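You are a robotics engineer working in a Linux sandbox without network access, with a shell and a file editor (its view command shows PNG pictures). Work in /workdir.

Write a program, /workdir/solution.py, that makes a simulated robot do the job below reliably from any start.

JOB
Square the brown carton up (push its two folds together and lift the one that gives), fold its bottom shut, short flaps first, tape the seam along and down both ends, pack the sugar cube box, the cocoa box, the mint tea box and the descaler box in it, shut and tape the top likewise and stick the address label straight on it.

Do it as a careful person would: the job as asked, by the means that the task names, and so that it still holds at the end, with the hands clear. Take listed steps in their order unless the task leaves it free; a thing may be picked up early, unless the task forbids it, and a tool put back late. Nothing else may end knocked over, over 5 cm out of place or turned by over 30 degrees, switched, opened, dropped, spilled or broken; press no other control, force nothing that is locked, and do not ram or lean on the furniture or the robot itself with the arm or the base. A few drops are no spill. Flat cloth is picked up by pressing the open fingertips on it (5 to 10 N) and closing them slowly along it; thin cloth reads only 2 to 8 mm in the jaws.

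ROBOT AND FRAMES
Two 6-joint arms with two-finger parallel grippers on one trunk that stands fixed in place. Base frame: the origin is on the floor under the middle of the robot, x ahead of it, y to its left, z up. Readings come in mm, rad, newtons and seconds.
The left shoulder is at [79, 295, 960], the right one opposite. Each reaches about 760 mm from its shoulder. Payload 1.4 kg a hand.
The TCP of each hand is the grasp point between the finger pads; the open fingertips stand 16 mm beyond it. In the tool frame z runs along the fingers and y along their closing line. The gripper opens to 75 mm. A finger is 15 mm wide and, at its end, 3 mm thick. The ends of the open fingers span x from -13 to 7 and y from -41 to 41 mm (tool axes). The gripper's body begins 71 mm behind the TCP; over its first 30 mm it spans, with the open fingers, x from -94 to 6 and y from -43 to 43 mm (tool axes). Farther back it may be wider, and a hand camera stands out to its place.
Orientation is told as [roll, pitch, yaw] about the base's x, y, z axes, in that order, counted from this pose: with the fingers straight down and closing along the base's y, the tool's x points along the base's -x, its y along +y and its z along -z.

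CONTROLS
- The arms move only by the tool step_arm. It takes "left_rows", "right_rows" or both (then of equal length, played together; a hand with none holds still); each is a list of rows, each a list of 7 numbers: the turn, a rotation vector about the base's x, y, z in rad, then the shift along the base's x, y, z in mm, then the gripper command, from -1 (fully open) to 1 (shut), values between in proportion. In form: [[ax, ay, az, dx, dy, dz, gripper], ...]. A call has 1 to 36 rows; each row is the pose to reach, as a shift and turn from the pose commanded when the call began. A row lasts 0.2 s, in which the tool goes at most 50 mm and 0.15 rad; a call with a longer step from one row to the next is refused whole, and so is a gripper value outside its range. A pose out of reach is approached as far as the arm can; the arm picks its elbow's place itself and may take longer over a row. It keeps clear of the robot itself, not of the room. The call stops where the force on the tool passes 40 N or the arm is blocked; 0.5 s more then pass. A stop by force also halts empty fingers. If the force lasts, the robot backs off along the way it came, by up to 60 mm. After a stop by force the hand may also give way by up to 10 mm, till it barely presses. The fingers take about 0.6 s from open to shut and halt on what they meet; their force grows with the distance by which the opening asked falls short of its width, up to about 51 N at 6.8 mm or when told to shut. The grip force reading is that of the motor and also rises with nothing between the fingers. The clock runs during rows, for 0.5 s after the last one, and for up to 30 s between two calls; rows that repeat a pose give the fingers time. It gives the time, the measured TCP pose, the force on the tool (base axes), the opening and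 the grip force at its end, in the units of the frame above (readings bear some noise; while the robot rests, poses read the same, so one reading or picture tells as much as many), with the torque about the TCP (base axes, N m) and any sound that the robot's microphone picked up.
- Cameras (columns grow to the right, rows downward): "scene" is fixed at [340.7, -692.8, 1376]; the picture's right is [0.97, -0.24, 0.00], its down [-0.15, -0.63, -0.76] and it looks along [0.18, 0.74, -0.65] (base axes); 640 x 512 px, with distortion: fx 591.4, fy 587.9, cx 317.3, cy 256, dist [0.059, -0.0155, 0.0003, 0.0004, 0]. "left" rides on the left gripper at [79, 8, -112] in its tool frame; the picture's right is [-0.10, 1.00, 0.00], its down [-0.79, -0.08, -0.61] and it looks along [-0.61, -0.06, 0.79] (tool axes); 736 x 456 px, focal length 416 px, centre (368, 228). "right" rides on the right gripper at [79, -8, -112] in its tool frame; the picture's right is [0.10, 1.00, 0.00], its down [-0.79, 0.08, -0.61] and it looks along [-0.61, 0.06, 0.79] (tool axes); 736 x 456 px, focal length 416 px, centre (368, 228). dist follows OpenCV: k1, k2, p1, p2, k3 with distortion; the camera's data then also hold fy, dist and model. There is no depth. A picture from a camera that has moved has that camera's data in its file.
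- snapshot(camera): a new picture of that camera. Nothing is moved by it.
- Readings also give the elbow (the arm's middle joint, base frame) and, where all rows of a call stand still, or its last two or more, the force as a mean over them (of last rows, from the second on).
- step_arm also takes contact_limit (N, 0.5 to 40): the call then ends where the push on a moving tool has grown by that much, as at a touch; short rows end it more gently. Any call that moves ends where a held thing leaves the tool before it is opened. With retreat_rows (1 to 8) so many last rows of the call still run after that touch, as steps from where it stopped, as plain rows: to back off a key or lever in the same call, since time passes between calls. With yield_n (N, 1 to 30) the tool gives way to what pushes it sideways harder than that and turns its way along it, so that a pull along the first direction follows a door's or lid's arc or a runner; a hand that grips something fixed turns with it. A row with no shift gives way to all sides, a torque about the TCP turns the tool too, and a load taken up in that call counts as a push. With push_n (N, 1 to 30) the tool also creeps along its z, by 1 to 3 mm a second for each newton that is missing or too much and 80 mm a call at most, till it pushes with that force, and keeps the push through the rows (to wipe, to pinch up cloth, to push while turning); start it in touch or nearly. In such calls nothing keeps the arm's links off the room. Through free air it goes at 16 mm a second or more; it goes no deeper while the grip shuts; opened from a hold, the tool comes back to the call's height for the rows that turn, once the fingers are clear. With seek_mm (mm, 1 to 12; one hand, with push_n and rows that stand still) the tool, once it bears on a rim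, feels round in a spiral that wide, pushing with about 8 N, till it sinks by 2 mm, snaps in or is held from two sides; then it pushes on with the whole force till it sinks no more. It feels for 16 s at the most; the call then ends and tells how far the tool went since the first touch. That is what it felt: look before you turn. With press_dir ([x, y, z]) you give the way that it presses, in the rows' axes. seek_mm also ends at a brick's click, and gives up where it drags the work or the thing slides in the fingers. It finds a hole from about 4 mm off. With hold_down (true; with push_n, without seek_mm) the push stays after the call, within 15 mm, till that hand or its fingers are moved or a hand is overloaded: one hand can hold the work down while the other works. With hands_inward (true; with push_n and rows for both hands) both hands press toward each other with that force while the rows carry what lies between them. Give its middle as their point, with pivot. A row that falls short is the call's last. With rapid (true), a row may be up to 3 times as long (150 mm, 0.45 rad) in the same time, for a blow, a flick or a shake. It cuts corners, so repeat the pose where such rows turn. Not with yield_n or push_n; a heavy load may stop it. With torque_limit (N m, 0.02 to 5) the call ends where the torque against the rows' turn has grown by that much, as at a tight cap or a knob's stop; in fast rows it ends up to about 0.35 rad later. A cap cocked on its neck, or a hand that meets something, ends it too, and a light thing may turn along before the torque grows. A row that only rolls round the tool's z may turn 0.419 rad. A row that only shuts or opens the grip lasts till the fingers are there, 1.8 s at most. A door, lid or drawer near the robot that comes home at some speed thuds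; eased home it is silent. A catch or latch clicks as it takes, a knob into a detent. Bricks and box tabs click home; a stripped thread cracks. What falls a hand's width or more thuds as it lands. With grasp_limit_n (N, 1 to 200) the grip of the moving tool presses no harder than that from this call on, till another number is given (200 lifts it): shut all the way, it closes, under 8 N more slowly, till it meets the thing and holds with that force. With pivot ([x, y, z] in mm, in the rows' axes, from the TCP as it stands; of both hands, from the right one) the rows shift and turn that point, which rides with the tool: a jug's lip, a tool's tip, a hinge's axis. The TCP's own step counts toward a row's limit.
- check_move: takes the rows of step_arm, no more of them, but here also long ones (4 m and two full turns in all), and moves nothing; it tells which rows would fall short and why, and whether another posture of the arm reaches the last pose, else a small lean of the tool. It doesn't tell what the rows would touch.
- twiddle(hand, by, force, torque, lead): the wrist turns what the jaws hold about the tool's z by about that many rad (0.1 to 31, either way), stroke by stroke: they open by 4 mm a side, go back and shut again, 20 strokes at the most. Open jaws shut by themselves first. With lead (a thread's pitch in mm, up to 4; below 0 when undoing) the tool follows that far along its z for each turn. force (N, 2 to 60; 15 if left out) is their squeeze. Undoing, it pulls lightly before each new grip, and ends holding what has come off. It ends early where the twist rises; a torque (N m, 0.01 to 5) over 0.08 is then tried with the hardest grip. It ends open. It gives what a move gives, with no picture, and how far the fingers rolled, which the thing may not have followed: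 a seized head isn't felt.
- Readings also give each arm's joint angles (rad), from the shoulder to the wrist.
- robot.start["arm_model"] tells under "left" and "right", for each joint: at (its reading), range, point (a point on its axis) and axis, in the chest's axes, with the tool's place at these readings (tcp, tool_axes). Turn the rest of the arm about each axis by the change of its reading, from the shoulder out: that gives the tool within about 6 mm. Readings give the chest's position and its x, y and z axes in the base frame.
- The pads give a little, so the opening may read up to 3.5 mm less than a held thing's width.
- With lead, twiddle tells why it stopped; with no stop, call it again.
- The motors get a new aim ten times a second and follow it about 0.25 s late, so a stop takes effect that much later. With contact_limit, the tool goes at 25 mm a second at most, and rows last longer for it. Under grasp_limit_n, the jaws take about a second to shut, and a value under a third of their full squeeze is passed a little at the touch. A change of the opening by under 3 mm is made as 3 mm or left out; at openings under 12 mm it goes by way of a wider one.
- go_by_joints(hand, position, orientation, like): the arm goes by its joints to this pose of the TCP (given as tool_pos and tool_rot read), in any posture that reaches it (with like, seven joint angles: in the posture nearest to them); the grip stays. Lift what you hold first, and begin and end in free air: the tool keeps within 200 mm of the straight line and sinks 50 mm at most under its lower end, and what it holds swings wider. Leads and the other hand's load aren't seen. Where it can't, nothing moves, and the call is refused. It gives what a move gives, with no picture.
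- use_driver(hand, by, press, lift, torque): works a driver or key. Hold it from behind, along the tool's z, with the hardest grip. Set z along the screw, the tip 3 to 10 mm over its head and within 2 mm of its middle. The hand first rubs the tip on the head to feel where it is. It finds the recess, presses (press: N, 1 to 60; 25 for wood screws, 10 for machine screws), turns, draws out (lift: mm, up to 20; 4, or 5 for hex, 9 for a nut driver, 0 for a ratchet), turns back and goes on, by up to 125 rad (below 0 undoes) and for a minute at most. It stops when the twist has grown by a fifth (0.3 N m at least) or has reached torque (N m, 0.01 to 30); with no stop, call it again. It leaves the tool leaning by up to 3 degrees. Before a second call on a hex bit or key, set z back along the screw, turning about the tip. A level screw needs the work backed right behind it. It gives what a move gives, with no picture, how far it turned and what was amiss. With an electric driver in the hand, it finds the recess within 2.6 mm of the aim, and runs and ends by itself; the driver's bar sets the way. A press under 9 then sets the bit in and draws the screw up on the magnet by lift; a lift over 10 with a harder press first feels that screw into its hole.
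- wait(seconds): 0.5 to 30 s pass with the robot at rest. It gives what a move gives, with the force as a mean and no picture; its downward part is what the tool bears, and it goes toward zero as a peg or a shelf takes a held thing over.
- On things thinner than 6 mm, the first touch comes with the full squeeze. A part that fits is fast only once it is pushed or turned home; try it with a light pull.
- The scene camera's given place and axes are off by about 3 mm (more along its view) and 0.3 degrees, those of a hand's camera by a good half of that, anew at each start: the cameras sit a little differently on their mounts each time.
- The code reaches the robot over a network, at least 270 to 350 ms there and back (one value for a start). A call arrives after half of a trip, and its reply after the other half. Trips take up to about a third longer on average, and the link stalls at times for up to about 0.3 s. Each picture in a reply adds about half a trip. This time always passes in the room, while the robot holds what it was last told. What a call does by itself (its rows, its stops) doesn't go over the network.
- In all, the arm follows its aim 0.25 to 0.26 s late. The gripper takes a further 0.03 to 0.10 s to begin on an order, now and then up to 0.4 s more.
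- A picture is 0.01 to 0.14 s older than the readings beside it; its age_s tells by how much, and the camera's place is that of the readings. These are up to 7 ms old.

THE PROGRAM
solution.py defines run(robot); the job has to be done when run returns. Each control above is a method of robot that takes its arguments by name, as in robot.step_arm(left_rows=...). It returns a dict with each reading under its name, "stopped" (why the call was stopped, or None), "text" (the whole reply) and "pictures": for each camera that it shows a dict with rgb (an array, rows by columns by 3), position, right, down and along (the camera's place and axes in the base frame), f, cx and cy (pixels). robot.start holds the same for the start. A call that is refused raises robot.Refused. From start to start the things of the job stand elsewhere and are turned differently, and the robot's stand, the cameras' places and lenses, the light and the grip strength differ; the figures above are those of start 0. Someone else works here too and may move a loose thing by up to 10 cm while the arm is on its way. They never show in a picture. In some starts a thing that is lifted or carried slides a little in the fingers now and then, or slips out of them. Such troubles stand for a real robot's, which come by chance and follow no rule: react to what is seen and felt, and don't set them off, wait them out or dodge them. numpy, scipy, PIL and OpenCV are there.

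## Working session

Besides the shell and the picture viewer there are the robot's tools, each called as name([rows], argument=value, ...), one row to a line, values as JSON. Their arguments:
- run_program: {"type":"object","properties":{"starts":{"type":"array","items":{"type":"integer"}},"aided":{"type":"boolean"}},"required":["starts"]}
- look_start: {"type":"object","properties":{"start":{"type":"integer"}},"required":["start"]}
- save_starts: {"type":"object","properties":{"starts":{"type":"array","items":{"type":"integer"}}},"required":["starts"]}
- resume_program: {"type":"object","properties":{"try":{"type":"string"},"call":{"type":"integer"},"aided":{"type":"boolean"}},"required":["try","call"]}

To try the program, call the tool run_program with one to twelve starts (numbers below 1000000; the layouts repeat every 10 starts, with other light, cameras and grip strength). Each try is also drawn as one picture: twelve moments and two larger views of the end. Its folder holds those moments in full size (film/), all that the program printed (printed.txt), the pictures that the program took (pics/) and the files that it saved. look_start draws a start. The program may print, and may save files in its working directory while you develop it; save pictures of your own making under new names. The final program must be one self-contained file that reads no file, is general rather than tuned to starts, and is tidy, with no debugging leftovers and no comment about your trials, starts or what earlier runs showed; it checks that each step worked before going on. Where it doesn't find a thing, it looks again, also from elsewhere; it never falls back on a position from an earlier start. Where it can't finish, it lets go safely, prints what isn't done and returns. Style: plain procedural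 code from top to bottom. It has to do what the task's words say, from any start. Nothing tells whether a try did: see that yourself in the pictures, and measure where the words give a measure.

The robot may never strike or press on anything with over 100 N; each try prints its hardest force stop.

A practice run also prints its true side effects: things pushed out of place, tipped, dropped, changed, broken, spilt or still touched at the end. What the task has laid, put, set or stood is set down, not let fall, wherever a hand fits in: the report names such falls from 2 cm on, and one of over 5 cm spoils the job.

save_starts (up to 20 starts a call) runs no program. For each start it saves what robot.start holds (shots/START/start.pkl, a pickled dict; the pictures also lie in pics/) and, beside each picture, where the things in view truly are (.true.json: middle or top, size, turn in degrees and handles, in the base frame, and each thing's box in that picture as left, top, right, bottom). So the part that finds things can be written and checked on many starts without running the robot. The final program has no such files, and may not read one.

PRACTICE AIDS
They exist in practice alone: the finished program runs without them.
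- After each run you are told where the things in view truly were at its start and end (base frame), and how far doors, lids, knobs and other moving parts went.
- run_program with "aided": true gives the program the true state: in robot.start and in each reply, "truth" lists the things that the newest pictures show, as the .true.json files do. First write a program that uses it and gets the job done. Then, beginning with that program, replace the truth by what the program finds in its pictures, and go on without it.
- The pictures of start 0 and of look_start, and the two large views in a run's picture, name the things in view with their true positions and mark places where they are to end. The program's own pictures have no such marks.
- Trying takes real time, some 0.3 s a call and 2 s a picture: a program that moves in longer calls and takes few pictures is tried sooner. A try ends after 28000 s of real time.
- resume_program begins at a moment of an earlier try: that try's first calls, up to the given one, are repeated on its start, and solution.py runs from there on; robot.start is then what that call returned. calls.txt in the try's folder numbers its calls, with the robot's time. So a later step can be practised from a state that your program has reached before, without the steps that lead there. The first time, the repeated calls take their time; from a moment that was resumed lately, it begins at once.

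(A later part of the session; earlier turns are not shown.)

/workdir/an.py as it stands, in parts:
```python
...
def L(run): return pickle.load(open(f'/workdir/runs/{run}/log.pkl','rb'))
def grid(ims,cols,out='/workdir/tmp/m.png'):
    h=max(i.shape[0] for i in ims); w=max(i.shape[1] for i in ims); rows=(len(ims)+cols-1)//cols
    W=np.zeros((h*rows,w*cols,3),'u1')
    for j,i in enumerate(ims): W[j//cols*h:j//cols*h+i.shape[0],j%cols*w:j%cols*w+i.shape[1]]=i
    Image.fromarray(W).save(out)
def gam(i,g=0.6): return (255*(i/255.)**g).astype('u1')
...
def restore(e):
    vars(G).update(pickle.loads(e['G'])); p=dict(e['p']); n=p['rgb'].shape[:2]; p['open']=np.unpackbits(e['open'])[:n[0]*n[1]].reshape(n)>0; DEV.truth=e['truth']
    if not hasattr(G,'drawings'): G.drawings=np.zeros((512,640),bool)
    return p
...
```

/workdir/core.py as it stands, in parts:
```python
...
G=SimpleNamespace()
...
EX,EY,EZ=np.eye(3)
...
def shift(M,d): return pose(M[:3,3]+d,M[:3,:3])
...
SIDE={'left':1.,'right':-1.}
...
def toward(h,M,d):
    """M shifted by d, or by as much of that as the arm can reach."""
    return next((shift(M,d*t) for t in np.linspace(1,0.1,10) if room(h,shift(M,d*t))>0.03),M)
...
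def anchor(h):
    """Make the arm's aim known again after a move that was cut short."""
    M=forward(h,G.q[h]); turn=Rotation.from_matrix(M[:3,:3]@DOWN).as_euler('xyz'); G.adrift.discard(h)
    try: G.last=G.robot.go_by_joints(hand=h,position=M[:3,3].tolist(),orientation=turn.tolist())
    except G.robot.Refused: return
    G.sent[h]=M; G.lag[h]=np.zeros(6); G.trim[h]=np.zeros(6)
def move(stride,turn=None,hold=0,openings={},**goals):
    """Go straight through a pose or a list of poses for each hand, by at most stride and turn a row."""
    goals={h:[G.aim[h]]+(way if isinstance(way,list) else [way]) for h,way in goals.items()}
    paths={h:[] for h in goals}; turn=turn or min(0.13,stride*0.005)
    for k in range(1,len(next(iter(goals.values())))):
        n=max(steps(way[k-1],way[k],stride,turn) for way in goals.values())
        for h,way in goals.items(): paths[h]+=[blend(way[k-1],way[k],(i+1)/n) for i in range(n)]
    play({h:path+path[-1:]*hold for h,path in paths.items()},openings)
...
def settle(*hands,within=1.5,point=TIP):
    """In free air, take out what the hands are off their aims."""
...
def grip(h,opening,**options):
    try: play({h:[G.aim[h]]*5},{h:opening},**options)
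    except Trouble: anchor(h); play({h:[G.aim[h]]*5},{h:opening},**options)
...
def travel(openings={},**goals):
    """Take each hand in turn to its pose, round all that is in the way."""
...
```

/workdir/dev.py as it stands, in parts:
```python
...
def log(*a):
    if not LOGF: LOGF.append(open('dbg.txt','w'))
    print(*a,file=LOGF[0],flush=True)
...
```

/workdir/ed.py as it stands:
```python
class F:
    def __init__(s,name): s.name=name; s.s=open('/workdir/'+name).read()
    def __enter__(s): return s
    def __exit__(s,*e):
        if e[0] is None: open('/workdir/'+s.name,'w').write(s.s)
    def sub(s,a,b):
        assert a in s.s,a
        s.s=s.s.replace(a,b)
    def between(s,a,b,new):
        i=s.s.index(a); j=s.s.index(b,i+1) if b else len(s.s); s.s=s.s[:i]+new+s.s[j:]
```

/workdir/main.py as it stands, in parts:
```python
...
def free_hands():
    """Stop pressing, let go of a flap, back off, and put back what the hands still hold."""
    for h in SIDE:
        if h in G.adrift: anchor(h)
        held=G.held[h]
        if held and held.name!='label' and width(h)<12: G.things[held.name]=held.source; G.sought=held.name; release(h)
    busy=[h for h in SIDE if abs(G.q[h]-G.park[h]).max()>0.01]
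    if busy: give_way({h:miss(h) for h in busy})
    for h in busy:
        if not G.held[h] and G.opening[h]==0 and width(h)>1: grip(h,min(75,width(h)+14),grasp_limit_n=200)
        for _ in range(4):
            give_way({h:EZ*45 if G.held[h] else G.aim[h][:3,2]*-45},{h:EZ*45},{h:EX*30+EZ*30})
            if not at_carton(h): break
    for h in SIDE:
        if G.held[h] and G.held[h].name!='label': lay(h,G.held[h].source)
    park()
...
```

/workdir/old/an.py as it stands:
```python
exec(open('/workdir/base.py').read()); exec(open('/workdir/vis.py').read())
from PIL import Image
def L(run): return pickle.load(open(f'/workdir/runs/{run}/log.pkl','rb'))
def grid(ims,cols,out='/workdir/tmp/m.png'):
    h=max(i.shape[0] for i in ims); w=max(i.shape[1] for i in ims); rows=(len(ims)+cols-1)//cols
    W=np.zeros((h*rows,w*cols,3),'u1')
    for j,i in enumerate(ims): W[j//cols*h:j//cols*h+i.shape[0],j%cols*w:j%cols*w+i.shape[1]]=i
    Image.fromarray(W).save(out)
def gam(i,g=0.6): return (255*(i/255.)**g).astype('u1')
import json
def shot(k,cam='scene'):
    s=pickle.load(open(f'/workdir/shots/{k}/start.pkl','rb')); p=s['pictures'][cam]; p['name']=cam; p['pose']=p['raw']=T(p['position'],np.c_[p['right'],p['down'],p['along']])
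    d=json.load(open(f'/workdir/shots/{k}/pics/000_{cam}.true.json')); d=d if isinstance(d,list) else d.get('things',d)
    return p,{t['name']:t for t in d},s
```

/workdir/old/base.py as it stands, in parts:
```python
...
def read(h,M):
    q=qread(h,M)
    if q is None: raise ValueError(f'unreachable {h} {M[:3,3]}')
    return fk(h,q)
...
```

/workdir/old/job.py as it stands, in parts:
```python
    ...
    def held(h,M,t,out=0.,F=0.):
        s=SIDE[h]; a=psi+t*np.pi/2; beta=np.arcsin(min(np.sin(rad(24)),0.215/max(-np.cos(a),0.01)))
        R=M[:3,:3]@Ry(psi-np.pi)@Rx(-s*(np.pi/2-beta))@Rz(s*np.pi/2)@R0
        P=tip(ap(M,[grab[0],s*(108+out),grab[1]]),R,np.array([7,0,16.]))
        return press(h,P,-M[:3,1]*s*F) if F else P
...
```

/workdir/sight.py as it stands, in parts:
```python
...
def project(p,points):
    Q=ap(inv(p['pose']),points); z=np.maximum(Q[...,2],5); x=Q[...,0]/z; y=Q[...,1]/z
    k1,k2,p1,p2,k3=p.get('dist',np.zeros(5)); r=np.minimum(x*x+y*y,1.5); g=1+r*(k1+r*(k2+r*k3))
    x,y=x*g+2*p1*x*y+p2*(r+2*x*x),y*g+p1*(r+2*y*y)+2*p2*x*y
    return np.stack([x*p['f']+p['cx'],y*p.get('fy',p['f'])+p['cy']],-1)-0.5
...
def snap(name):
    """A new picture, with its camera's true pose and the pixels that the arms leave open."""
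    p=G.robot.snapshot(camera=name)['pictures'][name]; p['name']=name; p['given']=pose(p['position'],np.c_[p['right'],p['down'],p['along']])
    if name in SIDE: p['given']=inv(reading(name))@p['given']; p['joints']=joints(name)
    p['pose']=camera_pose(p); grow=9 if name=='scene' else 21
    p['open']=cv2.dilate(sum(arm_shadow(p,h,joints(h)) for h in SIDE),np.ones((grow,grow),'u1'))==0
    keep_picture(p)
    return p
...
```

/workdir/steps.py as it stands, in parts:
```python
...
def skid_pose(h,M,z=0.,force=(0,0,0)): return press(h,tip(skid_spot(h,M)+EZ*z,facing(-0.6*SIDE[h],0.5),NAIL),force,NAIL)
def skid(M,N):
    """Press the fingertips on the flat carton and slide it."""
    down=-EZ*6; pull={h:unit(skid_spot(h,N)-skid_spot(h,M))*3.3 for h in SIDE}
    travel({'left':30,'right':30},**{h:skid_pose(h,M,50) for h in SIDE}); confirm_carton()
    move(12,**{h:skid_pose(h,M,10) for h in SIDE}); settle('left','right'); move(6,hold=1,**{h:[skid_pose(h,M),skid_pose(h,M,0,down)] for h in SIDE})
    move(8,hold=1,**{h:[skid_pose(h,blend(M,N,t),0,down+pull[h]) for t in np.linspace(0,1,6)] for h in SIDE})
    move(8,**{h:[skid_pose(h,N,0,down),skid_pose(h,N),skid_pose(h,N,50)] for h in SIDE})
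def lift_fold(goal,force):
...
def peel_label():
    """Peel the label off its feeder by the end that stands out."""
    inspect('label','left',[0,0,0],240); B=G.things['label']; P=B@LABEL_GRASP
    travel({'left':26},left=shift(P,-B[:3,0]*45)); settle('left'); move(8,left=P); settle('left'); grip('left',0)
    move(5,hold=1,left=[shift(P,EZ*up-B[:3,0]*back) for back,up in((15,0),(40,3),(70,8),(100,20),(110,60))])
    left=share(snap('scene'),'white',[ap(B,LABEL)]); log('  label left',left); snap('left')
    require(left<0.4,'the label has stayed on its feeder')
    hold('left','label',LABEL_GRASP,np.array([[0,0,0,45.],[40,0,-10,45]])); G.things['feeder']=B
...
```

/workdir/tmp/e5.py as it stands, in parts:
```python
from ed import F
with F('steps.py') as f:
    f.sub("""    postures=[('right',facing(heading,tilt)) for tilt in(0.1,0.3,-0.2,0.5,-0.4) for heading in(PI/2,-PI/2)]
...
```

```bash
cd /workdir; grep -n -i "label\|feeder" sight.py | cut -c1-260; cat > t24.py <<'E'
exec(open('an.py').read())
E=[e for e in L('153_start85') if e['stage']==23]
print([(e['n'],e['p']['name']) for e in E])
ims=[]
for e in E[:3]:
    p=restore(e); im=gam(p['rgb'],0.8)
    if p['name']=='scene':
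        u=project(p,[G.things['label'][:3,3]])[0].astype(int); im=cv2.resize(im[max(0,u[1]-70):u[1]+80,u[0]-150:u[0]+90],None,fx=3,fy=3,interpolation=cv2.INTER_CUBIC)
    ims.append(im)
grid(ims,2)
print(G.errors['left'].round(1),G.errors['scene'].round(1)); print({k:v for k,v in DEV.truth.items() if 'label' in k})
E
python3 t24.py; for d in runs/153_start8?; do grep -v fold_lean $d/dbg.txt | awk '/^== 23/{p=1} /^== 24/{p=0} p' | grep "w=2[56]" | tail -2 | tr -s ' ' | tr '\n' ' '; grep -v fold_lean $d/dbg.txt | awk '/^== 23/{p=1} /^== 24/{p=0} p' | grep "w=0" | head -1 | tr -s ' '; done | cut -c1-260
```

```text
12:# The leaflet's frame lies in the middle of its front edge, the label's in its middle.
14:LABEL=block((-57,-38,-0.2),(57,38,0.2))
15:FEEDER=block((-35,-61,-75),(86,61,0))
20:    return {'tape gun':('red',GUN_RED,779),'label':('white',[LABEL],825),'leaflet':('white',[LEAFLET],TABLE)}[name]
25:    elif name=='label': parts=[FEEDER,LABEL]
26:    elif name=='feeder': parts=[FEEDER]
197:    if name=='label': pictures=[without(p,solids('leaflet')) for p in pictures]
203:    if fit.agree>(0.45 if name in('label','leaflet') else 0.6) and fill>0.45 and fit.seen>0.3 and doubt(fit)<4: return slid(guess,*fit.x,pivot)
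255:USUAL={'leaflet':((710,-80),160,0.45),'tape gun':((630,-440),170,0.6),'label':((630,220),170,0.7),**{name:((440,240),240,PI/2) for name in sorted(BOXES,reverse=True)}}
[(702, 'left'), (713, 'scene'), (714, 'left'), (718, 'scene'), (719, 'scene'), (721, 'left'), (732, 'scene'), (733, 'left'), (737, 'scene'), (738, 'scene'), (740, 'left'), (751, 'scene'), (752, 'left'), (756, 'scene'), (757, 'scene'), (759, 'left'), (770, 'scene'), (771, 'left')]
[ 0.5  6.2  4.5 -8.4  0.3 10.  -3.4 -0.3 -1.3  0.2 -5.8 -0.2 -0.1  2.4 -7.3 -0.6  0.  -0.1] [ 0.4 -0.9  1.9 -0.1  1.4 -0.2]
{'address label': {'name': 'address label', 'centre': [668.0, 182.0, 825.0], 'size': [76.0, 114.0, 0.0], 'yaw': -69.0, 'tilt': 0, 'foot_top_z': [824.0, 826.0]}, 'label feeder': {'name': 'label feeder', 'centre': [692.0, 191.0, 787.0], 'size': [120.0, 118.0, 75.0], 'yaw': -69.0, 'tilt': 0, 'foot_top_z': [750.0, 825.0]}}
#573 t=1539 L [609.9 228.9 832. ] e=[ 0.6 -2.6 1.6] F=[-4.8 0.2 2.6] w=25.8;  #574 t=1540 L [609.4 231.8 829.6] e=[ 0.1 0.5 -0.9] F=[-1.2 0.2 -1.3] w=25.8;  #575 t=1542 L [611.2 231.8 836.6] e=[2. 0.5 6.4] F=[-3.9 0.6 0.6] w=0.2; 
#604 t=1622 L [584.8 280. 828.9] e=[-0.4 0.1 -1.6] F=[-1.9 0.1 2.2] w=26.4;  #605 t=1623 L [585.9 279.6 829.4] e=[ 0.7 -0.4 -1. ] F=[-1.5 -0.1 1.3] w=26.4;  #606 t=1626 L [588. 279. 837.3] e=[ 2.9 -1. 7.2] F=[-3.9 -0.7 1.8] w=0.2; 
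#660 t=1717 L [557. 273.8 828. ] e=[-1.7 1.2 -2.7] F=[ 1.1 -0.4 1.2] w=26.4;  #661 t=1718 L [557.5 272.7 829. ] e=[-1.1 0. -1.5] F=[-2.3 -0.4 3. ] w=26.4;  #662 t=1720 L [560.4 272.6 838.5] e=[2.1 0.2 8.6] F=[-3.9 0.4 3.3] w=0.3; 
#634 t=1723 L [545.9 176.2 828.9] e=[ 0.8 0.4 -1.7] F=[-0.1 -0.4 0.9] w=25.6;  #635 t=1724 L [545.2 174.9 829.8] e=[ 0.1 -0.9 -0.7] F=[ 0.4 -0.2 1.3] w=25.6;  #636 t=1726 L [546.5 175.9 834.8] e=[1.7 0.2 4.6] F=[0.1 0. 1.2] w=0.1; 
#621 t=1699 L [463.1 169.8 830.4] e=[-0.4 -0.2 -0.1] F=[-2.1 1.4 1.6] w=25.8;  #622 t=1701 L [508.7 169.3 831. ] e=[ 0.2 -0.6 0.6] F=[-2.3 -0.9 2.4] w=25.8;  #623 t=1703 L [511.1 167.3 835.3] e=[ 2.7 -2.5 5.1] F=[-2.8 0.5 2.1] w=0.4; 
#766 t=2039 L [612.1 165.3 828.7] e=[ 2.9 6. -1.8] F=[ 2.4 -1.2 0. ] w=26.4;  #767 t=2040 L [610. 157.7 828.3] e=[ 0.7 -1.8 -2.2] F=[ 1.7 0.2 -1.5] w=26.4;  #711 t=1917 L [610.4 157.8 826.3] e=[ 0.2 -0.9 -4.2] F=[ 0.2 -0.8 3.2] w=0.0; 
#620 t=1707 L [564.5 213.5 834.7] e=[ 2. -0.3 4.4] F=[-3.8 1.5 2.5] w=26.5;  #621 t=1708 L [562.8 214.2 830. ] e=[ 0.3 0.5 -0.5] F=[-2.6 0.6 1.8] w=26.5;  #622 t=1710 L [563.9 213.7 837.9] e=[1.6 0.3 7.7] F=[-3.9 0.3 2.5] w=0.2; 
#656 t=1762 L [633.6 162.2 835. ] e=[-0.1 -0.7 4.7] F=[-4.1 1.3 1.5] w=26.0;  #657 t=1764 L [634.5 162.2 830.8] e=[ 0.7 -0.7 0.3] F=[-4.1 -0.1 2.5] w=26.0;  #658 t=1766 L [637.2 162.7 837.2] e=[ 3.6 -0.1 7.1] F=[-4.2 0.6 1.6] w=0.2; 
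#595 t=1700 L [505.8 248.1 826.9] e=[-0.2 0.1 -3.9] F=[-2. -0.5 0.8] w=26.2;  #596 t=1701 L [506.6 247.8 830. ] e=[ 0.6 -0.2 -0.5] F=[ 0.5 0.6 -1.2] w=26.2;  #597 t=1703 L [506.9 247.7 838.3] e=[ 1.1 -0.2 8.3] F=[-1.3 -0.8 0.1] w=0.3; 
#591 t=1580 L [577.7 237.4 831.9] e=[1.6 0.2 1.5] F=[-3.7 0.1 1.4] w=26.5;  #592 t=1581 L [576.6 236.4 830.7] e=[ 0.5 -0.7 0.3] F=[-2.8 1.1 1.8] w=26.5;  #593 t=1583 L [577.9 236.7 834.4] e=[ 2. -0.4 4.2] F=[-2.3 0.8 1.9] w=0.0; 
```

View /workdir/tmp/m.png

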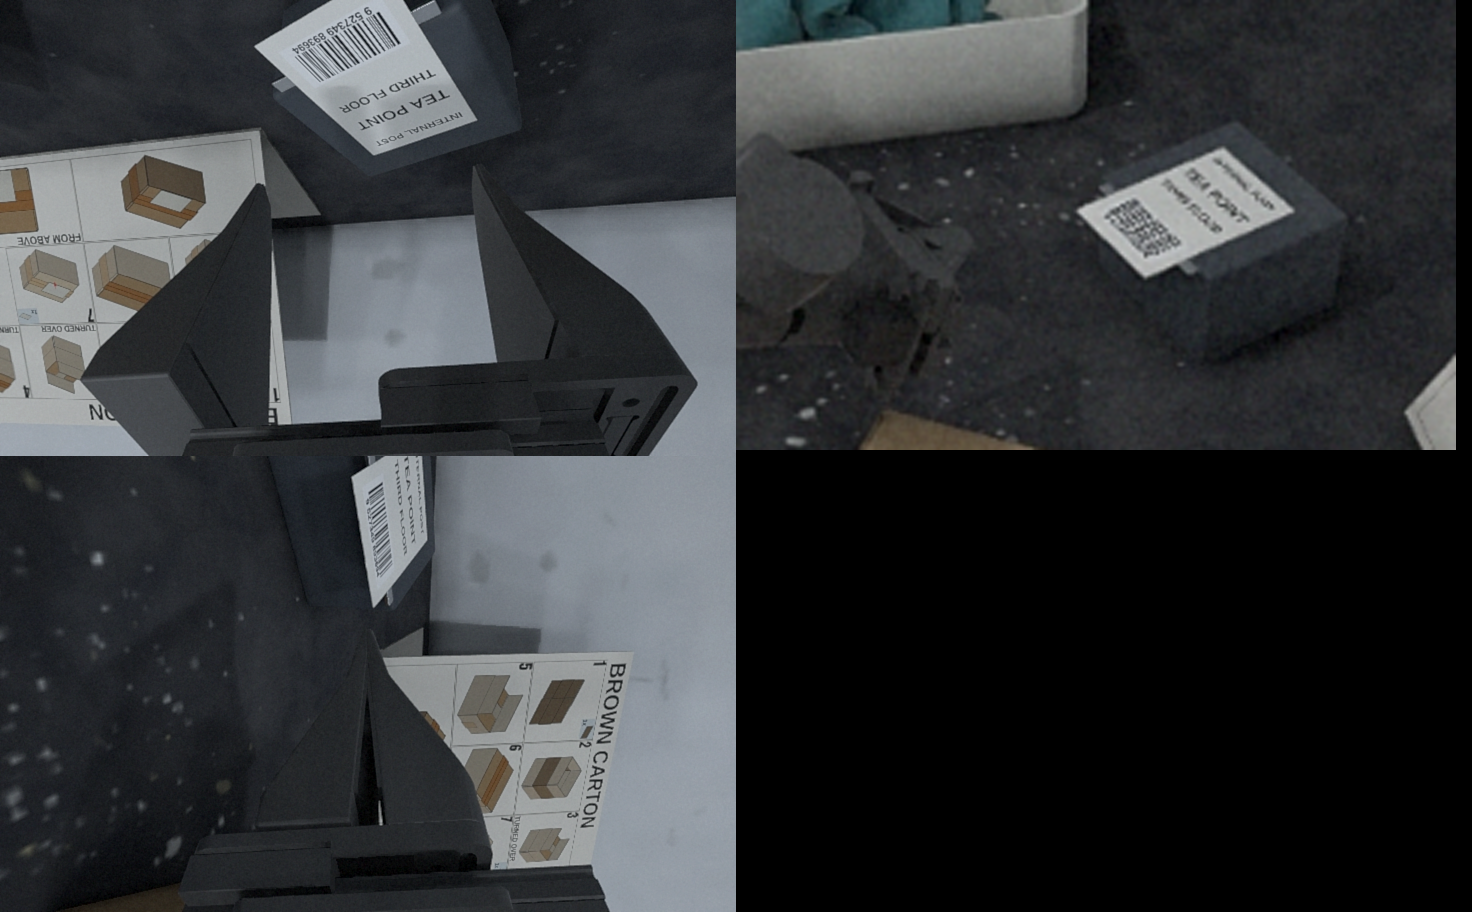

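```bash
cd /workdir; python3 - <<'E'
from ed import F
with F('steps.py') as f:
    f.sub("travel({'left':26},left=shift(P,-B[:3,0]*45)); settle('left'); move(8,left=P); settle('left'); grip('left',0)",
          "travel({'left':38},left=shift(P,-B[:3,0]*50)); move(8,left=shift(P,-B[:3,0]*26)); settle('left'); move(6,left=P); settle('left'); grip('left',0)")
    f.sub("; log('  label left',left); snap('left')","; log('  label left',left)")
    f.sub("travel({'left':30,'right':30},**{h:skid_pose(h,M,50) for h in SIDE})","travel({'left':30,'right':30},**{h:toward(h,skid_pose(h,M),EZ*50) for h in SIDE})")
    f.sub("skid_pose(h,N),skid_pose(h,N,50)] for h in SIDE})","skid_pose(h,N),toward(h,skid_pose(h,N),EZ*50)] for h in SIDE})")
with F('main.py') as f:
    f.sub("        if h in G.adrift: anchor(h)\n        held=G.held[h]","        if h in G.adrift: anchor(h)\n        G.trim[h]=np.zeros(6); held=G.held[h]")
E
cat sight.py
```

```text
#### The things
CARD=3.2
# The angle of a flap that is held down level.
SHUT=PI/2
BOXES={'sugar cube box':('blue',(88,52,36)),'cocoa box':('red',(90,50,40)),'mint tea box':('green',(75,54,40)),'descaler box':('yellow',(80,46,30))}
# The gun's frame has its origin in the roller, x from the handle to the roller and z along the roller.
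HUB=np.array([-105.5,59,0])
GUN_BALLS=np.array([(0,0,0,30),(-50,15,0,38),(-105,59,0,62),(-180,32,0,22),(-230,32,0,22),(-280,32,0,22)],float)
GUN_SOLIDS=[block((-295,20,-15),(-160,45,15)),block((-60,-14,-29),(14,45,29)),*[ap(pose(HUB,Rz(a)),block((-51,-21,-29),(51,21,29))) for a in np.arange(4)*PI/4]]
GUN_RED=[block((-295,22,-13),(-165,43,13)),HUB+[(36*np.cos(a),36*np.sin(a),26) for a in np.arange(20)*PI/10]]
# The leaflet's frame lies in the middle of its front edge, the label's in its middle.
LEAFLET=slab(np.array([0,-210,0]),(134,0,265),(0,420,0),(2,0,-1))
LABEL=block((-57,-38,-0.2),(57,38,0.2))
FEEDER=block((-35,-61,-75),(86,61,0))
def appearance(name):
    """A thing's colour, the parts that show it, and the height of its frame."""
    if name in BOXES:
        size=G.sizes[name]; return BOXES[name][0],[block(-size/2,size/2)],TABLE+size[2]/2
    return {'tape gun':('red',GUN_RED,779),'label':('white',[LABEL],825),'leaflet':('white',[LEAFLET],TABLE)}[name]
def solids(name):
    """Slabs that hold a thing, where it stands."""
    if name=='tape gun': parts=GUN_SOLIDS
    elif name=='beyond the boxes': parts=[block((250,0,0),(700,60,95))]
    elif name=='label': parts=[FEEDER,LABEL]
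    elif name=='feeder': parts=[FEEDER]
    else: parts=appearance(name)[1]
    return ap(G.things[name],parts)
def carton(frame,skew,flaps):
    """A state of the carton.

    The frame lies in the middle of the front wall's outside, with x along that wall, y from bottom to top and z inward.
    The skew is the angle between front and side wall. The flaps are front, right, back and left, first at the bottom.
    """
    return SimpleNamespace(frame=frame,skew=skew,flaps=np.array(flaps,float))
def centre(c): return np.array([75*np.cos(c.skew),0,CARD+75*np.sin(c.skew)])
def panels(c):
    """The four walls and eight flaps as slabs."""
    side=np.array([np.cos(c.skew),0,np.sin(c.skew)])*150; folds=np.array([[-105,0,CARD],[105,0,CARD]]); folds=np.r_[folds,folds[::-1]+side]
    slabs=np.zeros((12,8,3))
    for i,(a,b) in enumerate(zip(folds,np.roll(folds,-1,0))):
        along=unit(b-a); out=np.array([along[2],0,-along[0]]); half=47. if i%2 else 50.5
        slabs[i]=slab(a-EY*half,b-a,EY*2*half,out*CARD)
        for k,end in((i,-EY),(i+4,EY)):
            cos,sin=np.cos(c.flaps[k]),np.sin(c.flaps[k]); face=out*cos+end*sin
            slabs[4+k]=slab(a+along*3+end*half+(out-face)*CARD/2,b-a-6*along,(end*cos-out*sin)*76.3,face*CARD)
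    return ap(c.frame,slabs)
def middle(c=None):
    """Upright frame in the carton's middle, with y along its long walls toward the robot's left."""
    c=c or G.carton; y=unit(c.frame[:3,0]*[1,1,0]); y*=np.sign(y[1])
    return pose(ap(c.frame,centre(c)),np.c_[np.cross(y,EZ),y,EZ])
def placed(M,c=None):
    """The carton as it would be with its middle at M."""
    c=c or G.carton; return carton(M@inv(middle(c))@c.frame,c.skew,c.flaps)
def lying(c): return abs(c.frame[2,1])<0.5
def upper_flaps(c):
    """Numbers of the flaps at the upper end of the standing carton: the near and far long one, the left and right short one."""
    first=0 if c.frame[2,1]<0 else 4; at=ap(inv(middle(c)),panels(carton(c.frame,c.skew,np.zeros(8))).mean(1))[4+first:8+first]
    return first+np.array([at[:,0].argmin(),at[:,0].argmax(),at[:,1].argmax(),at[:,1].argmin()])
def folded(flaps,angle,c=None):
    """The carton as it would be with these flaps at this angle."""
    c=carton(**vars(c or G.carton)); c.flaps[flaps]=angle; return c
def flat(frame): return carton(frame,rad(2.2),np.zeros(8))

#### Pictures
# Shares of red, green and blue once a camera is balanced so that the card reads CARD_COLOUR.
CARD_COLOUR=np.array([1.25,1.03,0.77])
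HUES={'white':(.325,.333,.342),'card':(.41,.338,.252),'tape':(.5,.335,.165),'red':(.55,.23,.22),'yellow':(.46,.39,.15),'green':(.23,.46,.31),'blue':(.17,.29,.54),'teal':(.15,.41,.44)}
# For each colour, the mix of the channels in which its edges stand out.
CONTRAST={'white':(0,0,.4),'card':(1,0,-1),'red':(1,-1,0),'yellow':(.5,.5,-1),'green':(-.5,1,-.5),'blue':(-.5,-.5,1)}
def mount(h):
    """Nominal pose of a hand's camera in its tool frame."""
    along=unit([-0.61,-0.06*SIDE[h],0.79]); down=unit(np.cross(along,[-0.1*SIDE[h],1,0]))
    return pose([79,8*SIDE[h],-112],np.c_[np.cross(down,along),down,along])
def camera_pose(p,errors=None):
    e=G.errors[p['name']] if errors is None else errors
    return p['given']@nudge(e) if p['name']=='scene' else posed(p['name'],p['joints'],e)@p['given']@nudge(e[12:])
def project(p,points):
    Q=ap(inv(p['pose']),points); z=np.maximum(Q[...,2],5); x=Q[...,0]/z; y=Q[...,1]/z
    k1,k2,p1,p2,k3=p.get('dist',np.zeros(5)); r=np.minimum(x*x+y*y,1.5); g=1+r*(k1+r*(k2+r*k3))
    x,y=x*g+2*p1*x*y+p2*(r+2*x*x),y*g+p1*(r+2*y*y)+2*p2*x*y
    return np.stack([x*p['f']+p['cx'],y*p.get('fy',p['f'])+p['cy']],-1)-0.5
def depth(p,points): return ap(inv(p['pose']),points)[...,2]
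def lookup(image,pixels):
    """The image's values at these pixels; zero beyond its border."""
    u=np.rint(pixels).astype(int); size=np.array(image.shape[1::-1]); v=np.clip(u,0,size-1)
    return image[v[...,1],v[...,0]]*(u==v).all(-1)
def paint(p,parts,balls=()):
    """Where convex parts and balls show in a picture."""
    mask=np.zeros(p['rgb'].shape[:2],'u1')
    for part in parts:
        if depth(p,part).min()>15: cv2.fillConvexPoly(mask,cv2.convexHull(np.clip(project(p,part),-5e3,5e3).astype('i4')),1)
    for ball in balls:
        z=depth(p,ball[:3])
        if z>ball[3]: cv2.circle(mask,project(p,ball[:3]).astype(int).tolist(),int(1.15*ball[3]*p['f']/z),1,-1)
    return mask
def arm_shadow(p,h,q):
    """What an arm and its load hide in a picture."""
    M=posed(h,q); parts=hand_parts(width(h)); balls=carried(h,M)
    if p['name']==h: parts=parts[:7]
    else:
        forearm=pose(chain(h,q)[1][1],Rz(-SIDE[h]*q[0])@Ry(q[1]+q[2]))
        balls=np.r_[balls,links(h,q),[np.r_[shoulder(h),55]],[np.r_[ap(forearm,[-60,0,z]),35] for z in(20,65,110,155)]]
    return paint(p,[ap(M,part) for part in parts],balls)
def snap(name):
    """A new picture, with its camera's true pose and the pixels that the arms leave open."""
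    p=G.robot.snapshot(camera=name)['pictures'][name]; p['name']=name; p['given']=pose(p['position'],np.c_[p['right'],p['down'],p['along']])
    if name in SIDE: p['given']=inv(reading(name))@p['given']; p['joints']=joints(name)
    p['pose']=camera_pose(p); grow=9 if name=='scene' else 21
    p['open']=cv2.dilate(sum(arm_shadow(p,h,joints(h)) for h in SIDE),np.ones((grow,grow),'u1'))==0
    keep_picture(p)
    return p
def balanced(p,blur): return cv2.GaussianBlur(p['rgb'].astype('f4'),(0,0),blur)*G.gains[p['name']].astype('f4')
def coloured(p,colour):
    """Where a picture has this colour."""
    image=balanced(p,1.)+0.03; shares=image/image.sum(2,keepdims=True)
    nearest=cdist(shares.reshape(-1,3),list(HUES.values())).argmin(1).reshape(shares.shape[:2]); names=list(HUES)
    if colour=='white': return (nearest==0)&(image.min(2)>1.25)
    return np.isin(nearest,[names.index(n) for n in(('card','tape') if colour=='card' else(colour,))])
def share(p,colour,parts):
    """How much of what a picture shows of these parts has this colour."""
    inside=(paint(p,parts)>0)&p['open']; return coloured(p,colour)[inside].sum()/(inside.sum()+1)
def outline(p,parts,step):
    """Points along the outline of convex parts: the corners that each lies between, how far along, and its outward normal."""
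    corners=np.concatenate(parts); pixels=project(p,corners); first=np.cumsum([0]+[len(part) for part in parts])
    hulls=[a+cv2.convexHull(pixels[a:b].astype('f4'),returnPoints=False)[:,0] for a,b in zip(first,first[1:])]
    i=np.concatenate(hulls); j=np.concatenate([np.roll(hull,-1) for hull in hulls]); run=pixels[j]-pixels[i]
    normals=np.c_[run[:,1],-run[:,0]]/np.maximum(norm(run,axis=1,keepdims=True),1e-9)
    counts=np.rint(norm(corners[j]-corners[i],axis=1)/step).astype(int); edge=np.repeat(np.arange(len(i)),counts)
    t=np.concatenate([(np.arange(n)+0.5)/max(n,1) for n in counts])[:,None]; points=corners[i[edge]]*(1-t)+corners[j[edge]]*t
    keep=depth(p,points)>40; starts=np.cumsum([0]+[len(hull) for hull in hulls[:-1]])
    for out in(1.5,3,6):
        beyond=(project(p,points)+normals[edge]*out)@normals.T-(normals*pixels[i]).sum(1)
        keep&=np.maximum.reduceat(beyond,starts,axis=1).min(1)>0
    return i[edge][keep],j[edge][keep],t[keep],normals[edge][keep]
def between(parts,i,j,t):
    corners=np.concatenate(parts); return corners[i]*(1-t)+corners[j]*t
def search(pictures,colour,shape,span,step,turns):
    """The slide (dx, dy, turn) at which shape(dx, dy, turn) best frames the colour."""
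    maps=[(p,coloured(p,colour)*p['open'],p['open']) for p in pictures]; best=np.zeros(3)
    for span,step,turns in((span,step,turns),(step*1.5,step/2,np.linspace(-1,1,5)*np.ptp(turns)/len(turns))):
        grid=np.array([(x,y,0) for x,y in product(np.arange(-span,span+1,step),repeat=2)]); found=[]
        for turn in best[2]+turns:
            parts=shape(best[0],best[1],turn); score=np.zeros(len(grid))
            for p,mask,seen in maps:
                i,j,t,normals=outline(p,parts,8); some=slice(None,None,1+len(i)//70); points=between(parts,i,j,t)[some]
                if not len(points): continue
                out=normals[some]@p['pose'][:3,:2].T*step*0.8
                inner,outer=(project(p,grid[:,None]+points+side*out) for side in(-1,1))
                both=lookup(seen,inner)&lookup(seen,outer)
                score+=(both*(lookup(mask,inner)*1.2-0.2-lookup(mask,outer))).mean(1)
            found.append((score.max(),*(best[:2]+grid[score.argmax(),:2]),turn))
        best=np.array(max(found)[1:])
    return best
def edges(contrast,pixels,normals,radius):
    """Along each normal, the place where the contrast falls most steeply, and whether it is an edge."""
    offsets=np.arange(-radius-1,radius+1.1,0.5); at=(pixels[:,None]+normals[:,None]*offsets[:,None]).astype('f4')
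    profile=cv2.remap(contrast,at[...,0],at[...,1],cv2.INTER_LINEAR,borderMode=cv2.BORDER_REPLICATE)
    fall=profile[:,:-4]-profile[:,4:]; offsets=offsets[2:-2]
    k=np.clip((fall*(1-0.3*abs(offsets)/radius)).argmax(1),1,len(offsets)-2); a,b,c=(fall[np.arange(len(k)),k+d] for d in(-1,0,1))
    offset=offsets[k]+0.25*np.clip((a-c)/np.minimum(a-2*b+c,-1e-6),-2,2)
    return pixels+normals*offset[:,None],b>0.07
def refine(pictures,colour,shape,start,spread,radii):
    """Fit shape(*x) to the edges in the pictures, x being within about spread of start; the radii of the search are in mm.

    Returns x, the share of the outline that is in view, the share of that which meets an edge, and how well x is known.
    """
    contrasts=[balanced(p,0.7)@np.float32(CONTRAST[colour]) for p in pictures]; x=np.array(start,float)
    def misfit(x,matches):
        parts=shape(*x); off=np.concatenate([((project(p,between(parts,*where))-edge)*normals).sum(1)/slack for p,where,edge,normals,slack in matches])
        return np.r_[np.sign(off)*np.sqrt(np.log1p(off**2)),(x-start)/spread]
    for radius in radii:
        parts=shape(*x); matches=[]; whole=seen=0; step=np.clip(np.ptp(np.concatenate(parts),axis=0).max()/30,3,7)
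        for p,contrast in zip(pictures,contrasts):
            i,j,t,normals=outline(p,parts,step); points=between(parts,i,j,t); pixels=project(p,points); whole+=len(i)
            shown=lookup(p['open'],pixels+normals*3)&lookup(p['open'],pixels-normals*3); seen+=shown.sum()
            if not shown.any(): continue
            reach=max(2.5,radius*p['f']/np.median(depth(p,points)))
            edge,real=edges(contrast,pixels,normals,reach); ok=shown&real&lookup(p['open'],edge)
            matches.append((p,(i[ok],j[ok],t[ok]),edge[ok],normals[ok],reach/4))
        if sum(len(m[2]) for m in matches)<12: return SimpleNamespace(x=x,seen=seen/max(whole,1),agree=0.,known=np.diag(1/np.square(spread)))
        fit=least_squares(misfit,x,x_scale=spread,max_nfev=12,args=(matches,)); x=fit.x
    return SimpleNamespace(x=x,seen=seen/whole,agree=(abs(fit.fun[:-len(x)])<1.33).sum()/seen,known=fit.jac.T@fit.jac)
def doubt(fit):
    """Standard error of a fitted slide, in mm on a lever of 100 mm."""
    return norm(np.sqrt(np.diag(np.linalg.inv(fit.known))[:3])*[1,1,100])
def without(p,parts): return dict(p,open=p['open']&(cv2.dilate(paint(p,parts),np.ones((5,5),'u1'))==0))
def behind_things(p,place,spared='carton'):
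    """The picture with those pixels shut that things nearer than a place may hide."""
    parts=[part for name in G.things if name!=spared for part in solids(name)]+list(panels(G.carton) if spared!='carton' else [])
    return without(p,[part for part in parts if norm(part.mean(0)-p['pose'][:3,3])<norm(place-p['pose'][:3,3])])
def locate(name,pictures,guess,span,turn):
    """A thing's pose within span and turn of a guess, or None."""
    colour,parts,height=appearance(name); guess=shift(guess,EZ*(height-guess[2,3])); pivot=np.concatenate(parts).mean(0)
    def shape(*x): return [ap(slid(guess,*x,pivot),part) for part in parts]
    size=np.ptp(np.concatenate(parts),axis=0).max(); step=20 if name=='leaflet' else 9
    if name=='label': pictures=[without(p,solids('leaflet')) for p in pictures]
    start=search(pictures,colour,shape,span,step,np.linspace(-turn,turn,3+int(turn*size/step/1.5)))
    pictures=[behind_things(p,ap(slid(guess,*start,pivot),pivot),name) for p in pictures]
    fit=refine(pictures,colour,shape,start,[30,30,0.4],(step*1.2,step/2,3,2))
    fill=max(share(p,colour,shape(*fit.x)) for p in pictures)
    log('  locate',name,[p['name'] for p in pictures],fit.x,'seen %.2f agree %.2f fill %.2f doubt %.1f'%(fit.seen,fit.agree,fill,doubt(fit)))
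    if fit.agree>(0.45 if name in('label','leaflet') else 0.6) and fill>0.45 and fit.seen>0.3 and doubt(fit)<4: return slid(guess,*fit.x,pivot)
    return None
def hidden(p,points,slabs):
    """Which points lie behind one of the slabs in a picture."""
    behind=np.zeros(points.shape[:-1],bool)
    for s in slabs:
        axes=np.linalg.inv(s[[4,2,1]]-s[0]); eye=(p['pose'][:3,3]-s[0])@axes; ray=(points-s[0])@axes-eye+1e-9; a,b=-eye/ray,(1-eye)/ray
        behind|=np.minimum(a,b).max(-1)<np.minimum(np.maximum(a,b).min(-1),0.997)
    return behind
def rims(slabs):
    """Points along the three free edges of each of these flaps."""
    corners=(slabs[:,[0,2,6,4]]+slabs[:,[1,3,7,5]])/2; t=np.linspace(0.1,0.9,16)[:,None]
    return corners[:,:3,None]*(1-t)+corners[:,1:,None]*t
def flap_support(p,c,flap,turns):
    """For each of these angles of a flap, the length of its rim that a picture bears out less the length that it belies."""
    points=rims(np.array([panels(folded(flap,turn,c))[4+flap] for turn in turns])); pixels=project(p,points); others=np.delete(panels(c),4+flap,0)
    run=pixels[:,:,-1:]-pixels[:,:,:1]; length=norm(run,axis=3); normals=run[...,::-1]*[1,-1]/length[...,None]
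    at=pixels[...,None,:]+normals[...,None,:]*np.array([-2,0,2.])[:,None]; card=lookup(coloured(p,'card'),at).any(-1); at=at.reshape(-1,3,2).astype('f4')
    profile=cv2.remap(np.log(balanced(p,0.8).sum(2)+0.6),at[...,0],at[...,1],cv2.INTER_LINEAR); a,b,d=profile.T.reshape(3,*card.shape)
    edge=np.minimum(np.maximum(abs(a-d),1.5*(np.minimum(a,d)-b))/0.2,1)*card
    near=cv2.polylines(np.zeros(p['open'].shape,'u1'),project(p,rims(others[4:])[:,:,[0,-1]]).reshape(-1,2,2).clip(-5e3,5e3).astype('i4'),False,1,7)
    shown=lookup(p['open']&(near==0),pixels)&~hidden(p,points,others)
    return (shown*(edge-0.3)*length).mean(2).sum(1)*depth(p,c.frame[:3,3])/p['f']
def fit_carton(pictures,c,span,rigid=False):
    """Fit a state of the carton to the pictures: its place, its skew unless that is known and, where it stands, its upper flaps."""
    loose=[] if lying(c) else [flap for flap in upper_flaps(c) if c.flaps[flap]!=SHUT]; place=ap(c.frame,centre(c))
    def state(dx,dy,turn,skew=0.,*bends):
        new=carton(slid(c.frame,dx,dy,turn,centre(c)),max(c.skew+skew,0.03),c.flaps); new.flaps[loose[:len(bends)]]+=bends
        return new
    def shape(*x): return panels(state(*x))
    def cover(x):
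        """Card within the outline less all else within it, in square mm."""
        parts=shape(*x); return sum((paint(p,parts)*weight).sum() for p,weight in zip(pictures,weights))/len(pictures)
    pictures=[behind_things(p,place) for p in pictures]
    for p in pictures:
        if p['name']=='scene': p['open']&=~G.drawings
    weights=[(coloured(p,'card')*2.-1)*p['open']*(depth(p,middle()[:3,3])/p['f'])**2 for p in pictures]
    x=max(np.zeros(4),np.r_[search(pictures,'card',shape,span,14,np.linspace(-0.7,0.7,15)),0],key=cover); spread=[30,30,0.3,0.002 if rigid else 0.1]
    if lying(c) and not rigid: x[3]=max(np.arange(-0.4,0.41,0.1),key=lambda skew: cover([*x[:3],skew])-700*abs(skew))
    x=np.r_[refine(pictures,'card',shape,x,spread,(14,7)).x,np.zeros(len(loose))]
    for k,flap in enumerate(loose):
        bends=np.arange(-0.12,0.13,0.03) if c.flaps[flap]==G.carton.flaps[flap] else np.arange(-1.6,2.3,0.03)-c.flaps[flap]
        support=sum(flap_support(p,state(*x),flap,c.flaps[flap]+bends) for p in pictures)
        x[4+k]=bends[np.argmax(support-np.minimum(100*abs(bends),20+20*abs(bends)))]
        DEV.sup[k]=support
    fit=refine(pictures,'card',shape,x,spread+[0.03]*len(loose),(7,4,2.5))
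    fit.carton=state(*fit.x); fit.cover=cover(fit.x); fit.good=fit.agree>0.6 and fit.seen>0.35 and doubt(fit)<3
    log('  carton',[p['name'] for p in pictures],fit.x[:2],np.degrees(fit.x[2:]),'seen %.2f agree %.2f doubt %.1f cover %.0f'%(fit.seen,fit.agree,doubt(fit),fit.cover))
    return fit

#### Looking
# Where things are first looked for, how far round that, and by how much they may be turned.
USUAL={'leaflet':((710,-80),160,0.45),'tape gun':((630,-440),170,0.6),'label':((630,220),170,0.7),**{name:((440,240),240,PI/2) for name in sorted(BOXES,reverse=True)}}
def looking(h,target,heading,elevation,distance,row=110,roll=0.):
    """Tool pose whose camera has the target in this row, above the fingers."""
    along=Rz(heading)@Ry(elevation)@EX; right=Rz(heading)@EY
    R=np.c_[right,np.cross(along,right),along]@Rz(roll)@Rx(np.arctan2(row-228,416))
    return pose(target-along*distance,R)@inv(mount(h))
def overlook(h,target,distance,aside=0.,elevation=1.15):
    """A picture of the target from a free pose of a hand, or None where there is none."""
    things=obstacles(); heading=azimuth(target-shoulder(h))+aside
    ways=product(np.arange(-1.2,1.21,0.3),np.arange(-0.45,0.31,0.15),(1,1.2,0.85,1.45))
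    for turn,rise,scale in sorted(ways,key=lambda way: abs(way[0])*0.4+abs(way[1])+abs(way[2]-1)):
        M=looking(h,target,heading+turn,elevation+rise,distance*scale)
        if room(h,M)>0.1 and M[0,3]>180 and M[2,3]>TABLE+120 and clearances(h,angles(h,M),75,things).min()>25:
            travel(**{h:M},openings={h:75}); return snap(h)
    return None
def glances(h,target,distance):
    """Pictures of the surroundings of a place, each from elsewhere."""
    for offset,aside,scale in(((0,0),0,1),((0,0),0.7,1.3),((80,0),-0.7,1.3),((-80,80),0,1.3),((-80,-80),0,1.3),((80,80),0,1.3)):
        p=overlook(h,target+np.r_[offset,0],distance*scale,aside)
        if p is not None: yield p
def find(name,scene=None):
    """Find a thing in a picture of the scene, or else with a hand's camera."""
    place,span,turn=USUAL[name]; guess=G.things.get(name,pose([*place,TABLE])); h='right' if name in('tape gun','leaflet') else 'left'
    target=ap(guess,np.concatenate(appearance(name)[1]).mean(0)); scene=scene or snap('scene'); M=locate(name,[scene],guess,span,turn)
    if M is None and name=='tape gun': span,turn=span+50,PI; M=locate(name,[scene],guess,span,turn)
    if M is None:
        for p in glances(h,target,350):
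            M=locate(name,[p],guess,span,turn)
            if M is not None: break
    require(M is not None,f'the {name} is not to be seen'); G.things[name]=M; compare(name)
def spot(name,h):
    """Take a thing's place anew from a hand close over it. It must still be about where it was."""
    M=locate(name,[snap(h)],G.things[name],20,0.2); G.sought=name
    require(M is not None and alike(M,G.things[name],25,0.25),f'the {name} is not where it was'); G.things[name]=M; compare(name)
def inspect(name,h,point,distance):
    """Take a thing's place anew from a hand's camera that looks at a point of it."""
    for _ in range(3):
        before=G.things[name]; p=overlook(h,ap(before,point),distance); require(p is not None,f'the {name} is out of reach')
        M=locate(name,[p],before,60,0.45)
        if M is None: park(h); find(name); continue
        G.things[name]=M; compare(name)
        if norm(ap(M,point)-ap(before,point))<40: return
    raise Trouble(f'the {name} is not to be seen from near')
def see_carton(*states,span=130,retreat=True):
    """Find the carton, which is in one of these states. Where it is hidden and the arms may retreat, look again and from elsewhere."""
    def judge(pictures):
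        fit=max((fit_carton(pictures,c,span,not retreat) for c in states),key=lambda fit: fit.cover+2e4*fit.agree)
        if fit.good: G.carton=fit.carton; compare('carton')
        return fit.good
    if judge([snap('scene')]) or not retreat: return
    park(); scene=snap('scene')
    if judge([scene]): return
    for h in SIDE:
        for p in glances(h,ap(states[0].frame,centre(states[0])),450):
            if judge([scene,p]): return
        park(h)
    raise Trouble('the carton is not to be seen')
def confirm_carton():
    """With the hands about to touch it, check that the carton has not been moved meanwhile."""
    scene=snap('scene')
    for span in(0,130):
        fit=fit_carton([scene],G.carton,span,True); same=alike(middle(fit.carton),middle(),8+3*G.tries,0.07+0.02*G.tries); compare('carton',fit.carton)
        if same and fit.agree>0.8 and doubt(fit)<2: return
    require(same or not fit.good and fit.seen<0.5,'the carton is not where it was')
def choose_parking(p):
    """For each arm, the posture out of the way that hides least of the table from the scene camera."""
    table=paint(p,[block((280,-430,TABLE),(660,330,TABLE+150))])
    postures=[np.r_[swing,bends,PI/2,0] for swing in(-0.9,-1.4,-0.4) for bends in((0,1.7,1.2),(-0.5,2.1,1.2))]
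    for h in SIDE: G.park[h]=min(postures,key=lambda q: (arm_shadow(p,h,q)&table).sum()+400*abs(q[0]+0.9))
def survey():
    """Find the flat carton and all the other things."""
    park(); p=snap('scene'); G.drawings=np.zeros_like(p['open']); G.things.clear()
    see_carton(G.carton or flat(pose([470,-30,TABLE],Rz(-PI/2))),span=200); G.carton=flat(G.carton.frame); balance(p,G.carton)
    for name in USUAL: find(name,p)
    G.homes=dict(G.things); G.table_front=np.concatenate([panels(G.carton),*map(solids,BOXES)])[...,0].min()
    G.things['beyond the boxes']=pose([0,max(G.things[name][1,3] for name in BOXES)+120,TABLE])
    drawn=coloured(p,'card')&(paint(p,solids('leaflet'))>0)
    G.drawings=cv2.dilate(drawn.astype('u1'),np.ones((5,5),'u1'))>0
def balance(p,c):
    """Set a camera's colours by the card."""
    G.gains[p['name']]=CARD_COLOUR/np.median(p['rgb'][(paint(p,panels(c))>0)&p['open']],0)

#### Calibration
# Expected size of an arm's errors: six joint offsets, then shift and turn of its base and of its camera.
ARM_SPREAD=np.array([2.5,6,6,8,6,8,10,5,4,1.5,3,1.5,2,2,3,0.8,0.8,0.8])
SCENE_SPREAD=np.array([3,3,6,1,1,1])
def aloft(h,q):
    """Whether a hand is well above all that stands on the table, and over the middle of it."""
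    points=ap(forward(h,q),np.concatenate(hand_parts(75)))
    return points[:,2].min()>TABLE+100 and 170<points[:,0].min() and points[:,0].max()<630 and (points[:,1]*SIDE[h]).min()>-280
def calibration_views(h,p,count):
    """Postures from which a hand's camera sees the flat carton, chosen to tell most about the arm's errors."""
    random=np.random.default_rng(1); parts=panels(G.carton); options=[]
    for _ in range(4000):
        target=ap(G.carton.frame,[*random.uniform([0,-70],[150,70]),0])
        turn,*way=random.uniform([-1.7,0.7,230,70,-0.9],[1.7,1.7,430,150,0.9])
        M=looking(h,target,azimuth(target-shoulder(h))+turn,*way)
        if room(h,M)<0.12 or not aloft(h,angles(h,M)): continue
        q=angles(h,M); view=dict(p,pose=M@mount(h)); i,j,t,normals=outline(view,parts,20); points=between(parts,i,j,t); pixels=project(view,points)
        shown=lookup(p['open'],pixels)
        def moved(camera): return ((project(dict(p,pose=camera),points)-pixels)*normals).sum(1)[shown]
        own=np.array([moved(view['pose']@nudge(d)) for d in np.eye(6)])
        if shown.mean()<0.4 or np.linalg.eigvalsh(own@own.T)[0]<0.04: continue
        effect=np.array([moved(posed(h,q,G.errors[h]+d)@mount(h)@nudge(d[12:])) for d in np.diag(ARM_SPREAD)/10])
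        options.append((q,effect@effect.T*3))
        if len(options)==80: break
    known=np.eye(18); chosen=[]
    for _ in range(min(count,len(options))):
        q,gain=options.pop(np.argmax([np.linalg.slogdet(known+gain)[1] for _,gain in options])); known=known+gain; chosen.append(q)
    return chosen
def resect(p,radii):
    """A camera's pose in the flat carton's frame from one picture, with the weights that it deserves; or None."""
    given=inv(G.carton.frame)@p['pose']; parts=panels(flat(np.eye(4)))
    fit=refine([p],'card',lambda *x: ap(p['pose']@inv(given@nudge(x)),parts),np.zeros(6),[40]*6,radii)
    if fit.agree<0.7: return None
    noise=np.linalg.inv(fit.known)*(2.5/4)**-2+np.diag([.5,.5,.5,1,1,1])*(0.02 if p['name']=='scene' else 0.3)
    return p,given@nudge(fit.x),np.linalg.cholesky(np.linalg.inv(noise)).T*0.6
def adjust(sightings):
    """Fit the errors of both arms and of the scene camera, and the carton's place, to all the sightings."""
    def misfit(x):
        errors=dict(zip(('left','right','scene'),np.split(x[:42],[18,36]))); back=inv(slid(G.carton.frame,*x[42:44],x[44]/200)); terms=[]
        for p,seen,weights in sightings:
            E=inv(seen)@back@camera_pose(p,errors[p['name']]); terms.append(weights@np.r_[E[:3,3],rotvec(E[:3,:3])*200])
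        return np.concatenate(terms+[x/np.r_[ARM_SPREAD,ARM_SPREAD,SCENE_SPREAD,30,30,30]])
    fit=least_squares(misfit,np.r_[G.errors['left'],G.errors['right'],G.errors['scene'],0,0,0],loss='cauchy' if len(sightings)>6 else 'soft_l1',f_scale=2.5,max_nfev=15); x=fit.x
    G.errors=dict(zip(('left','right','scene'),np.split(x[:42],[18,36]))); G.carton=flat(slid(G.carton.frame,*x[42:44],x[44]/200))
    for h in SIDE: G.aim[h]=posed(h,G.q[h])
    log('  adjust',len(sightings),'rms %.2f'%np.sqrt(np.mean(fit.fun**2)))
def calibrate():
    """Learn where the arms and cameras truly are by looking at the flat carton from many postures."""
    G.errors={'left':np.zeros(18),'right':np.zeros(18),'scene':np.zeros(6)}; park(); first=snap('scene')
    darkest=first['rgb'].min(2); G.gains['scene']=2.25/np.median(first['rgb'][darkest>np.percentile(darkest,93)],0)
    G.carton=G.carton or flat(pose([470,-30,TABLE],Rz(-PI/2))); see_carton(G.carton,span=200); G.carton=flat(G.carton.frame); balance(first,G.carton)
    sightings=[s for s in[resect(behind_things(first,G.carton.frame[:3,3]),(6,4,2.5))] if s]
    for h in('right','left'):
        views=calibration_views(h,snap(h),12); before=len(sightings); log('  views',len(views))
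        while views:
            q=views.pop(np.argmin([abs(q-G.q[h]).max() for q in views]))
            if not all(aloft(h,between) for between in np.linspace(G.q[h],q,10)): travel(**{h:posed(h,np.array([0.3,0.2,1.5,1.2,PI/2,0]))})
            travel(**{h:posed(h,q)}); p=snap(h)
            if len(sightings)==before: balance(p,G.carton)
            sighting=resect(p,(40,24,12,6,3,2))
            if sighting:
                sightings.append(sighting); balance(p,G.carton)
                if len(sightings)-before<4: adjust(sightings)
        park(h); require(len(sightings)-before>=6,f'the {h} camera did not find the carton often enough'); adjust(sightings)
    fit=fit_carton([snap('scene')],G.carton,130); log('  errors',G.errors)
    require(not fit.good or alike(fit.carton.frame,G.carton.frame,8,0.04),'the carton has been moved')
```

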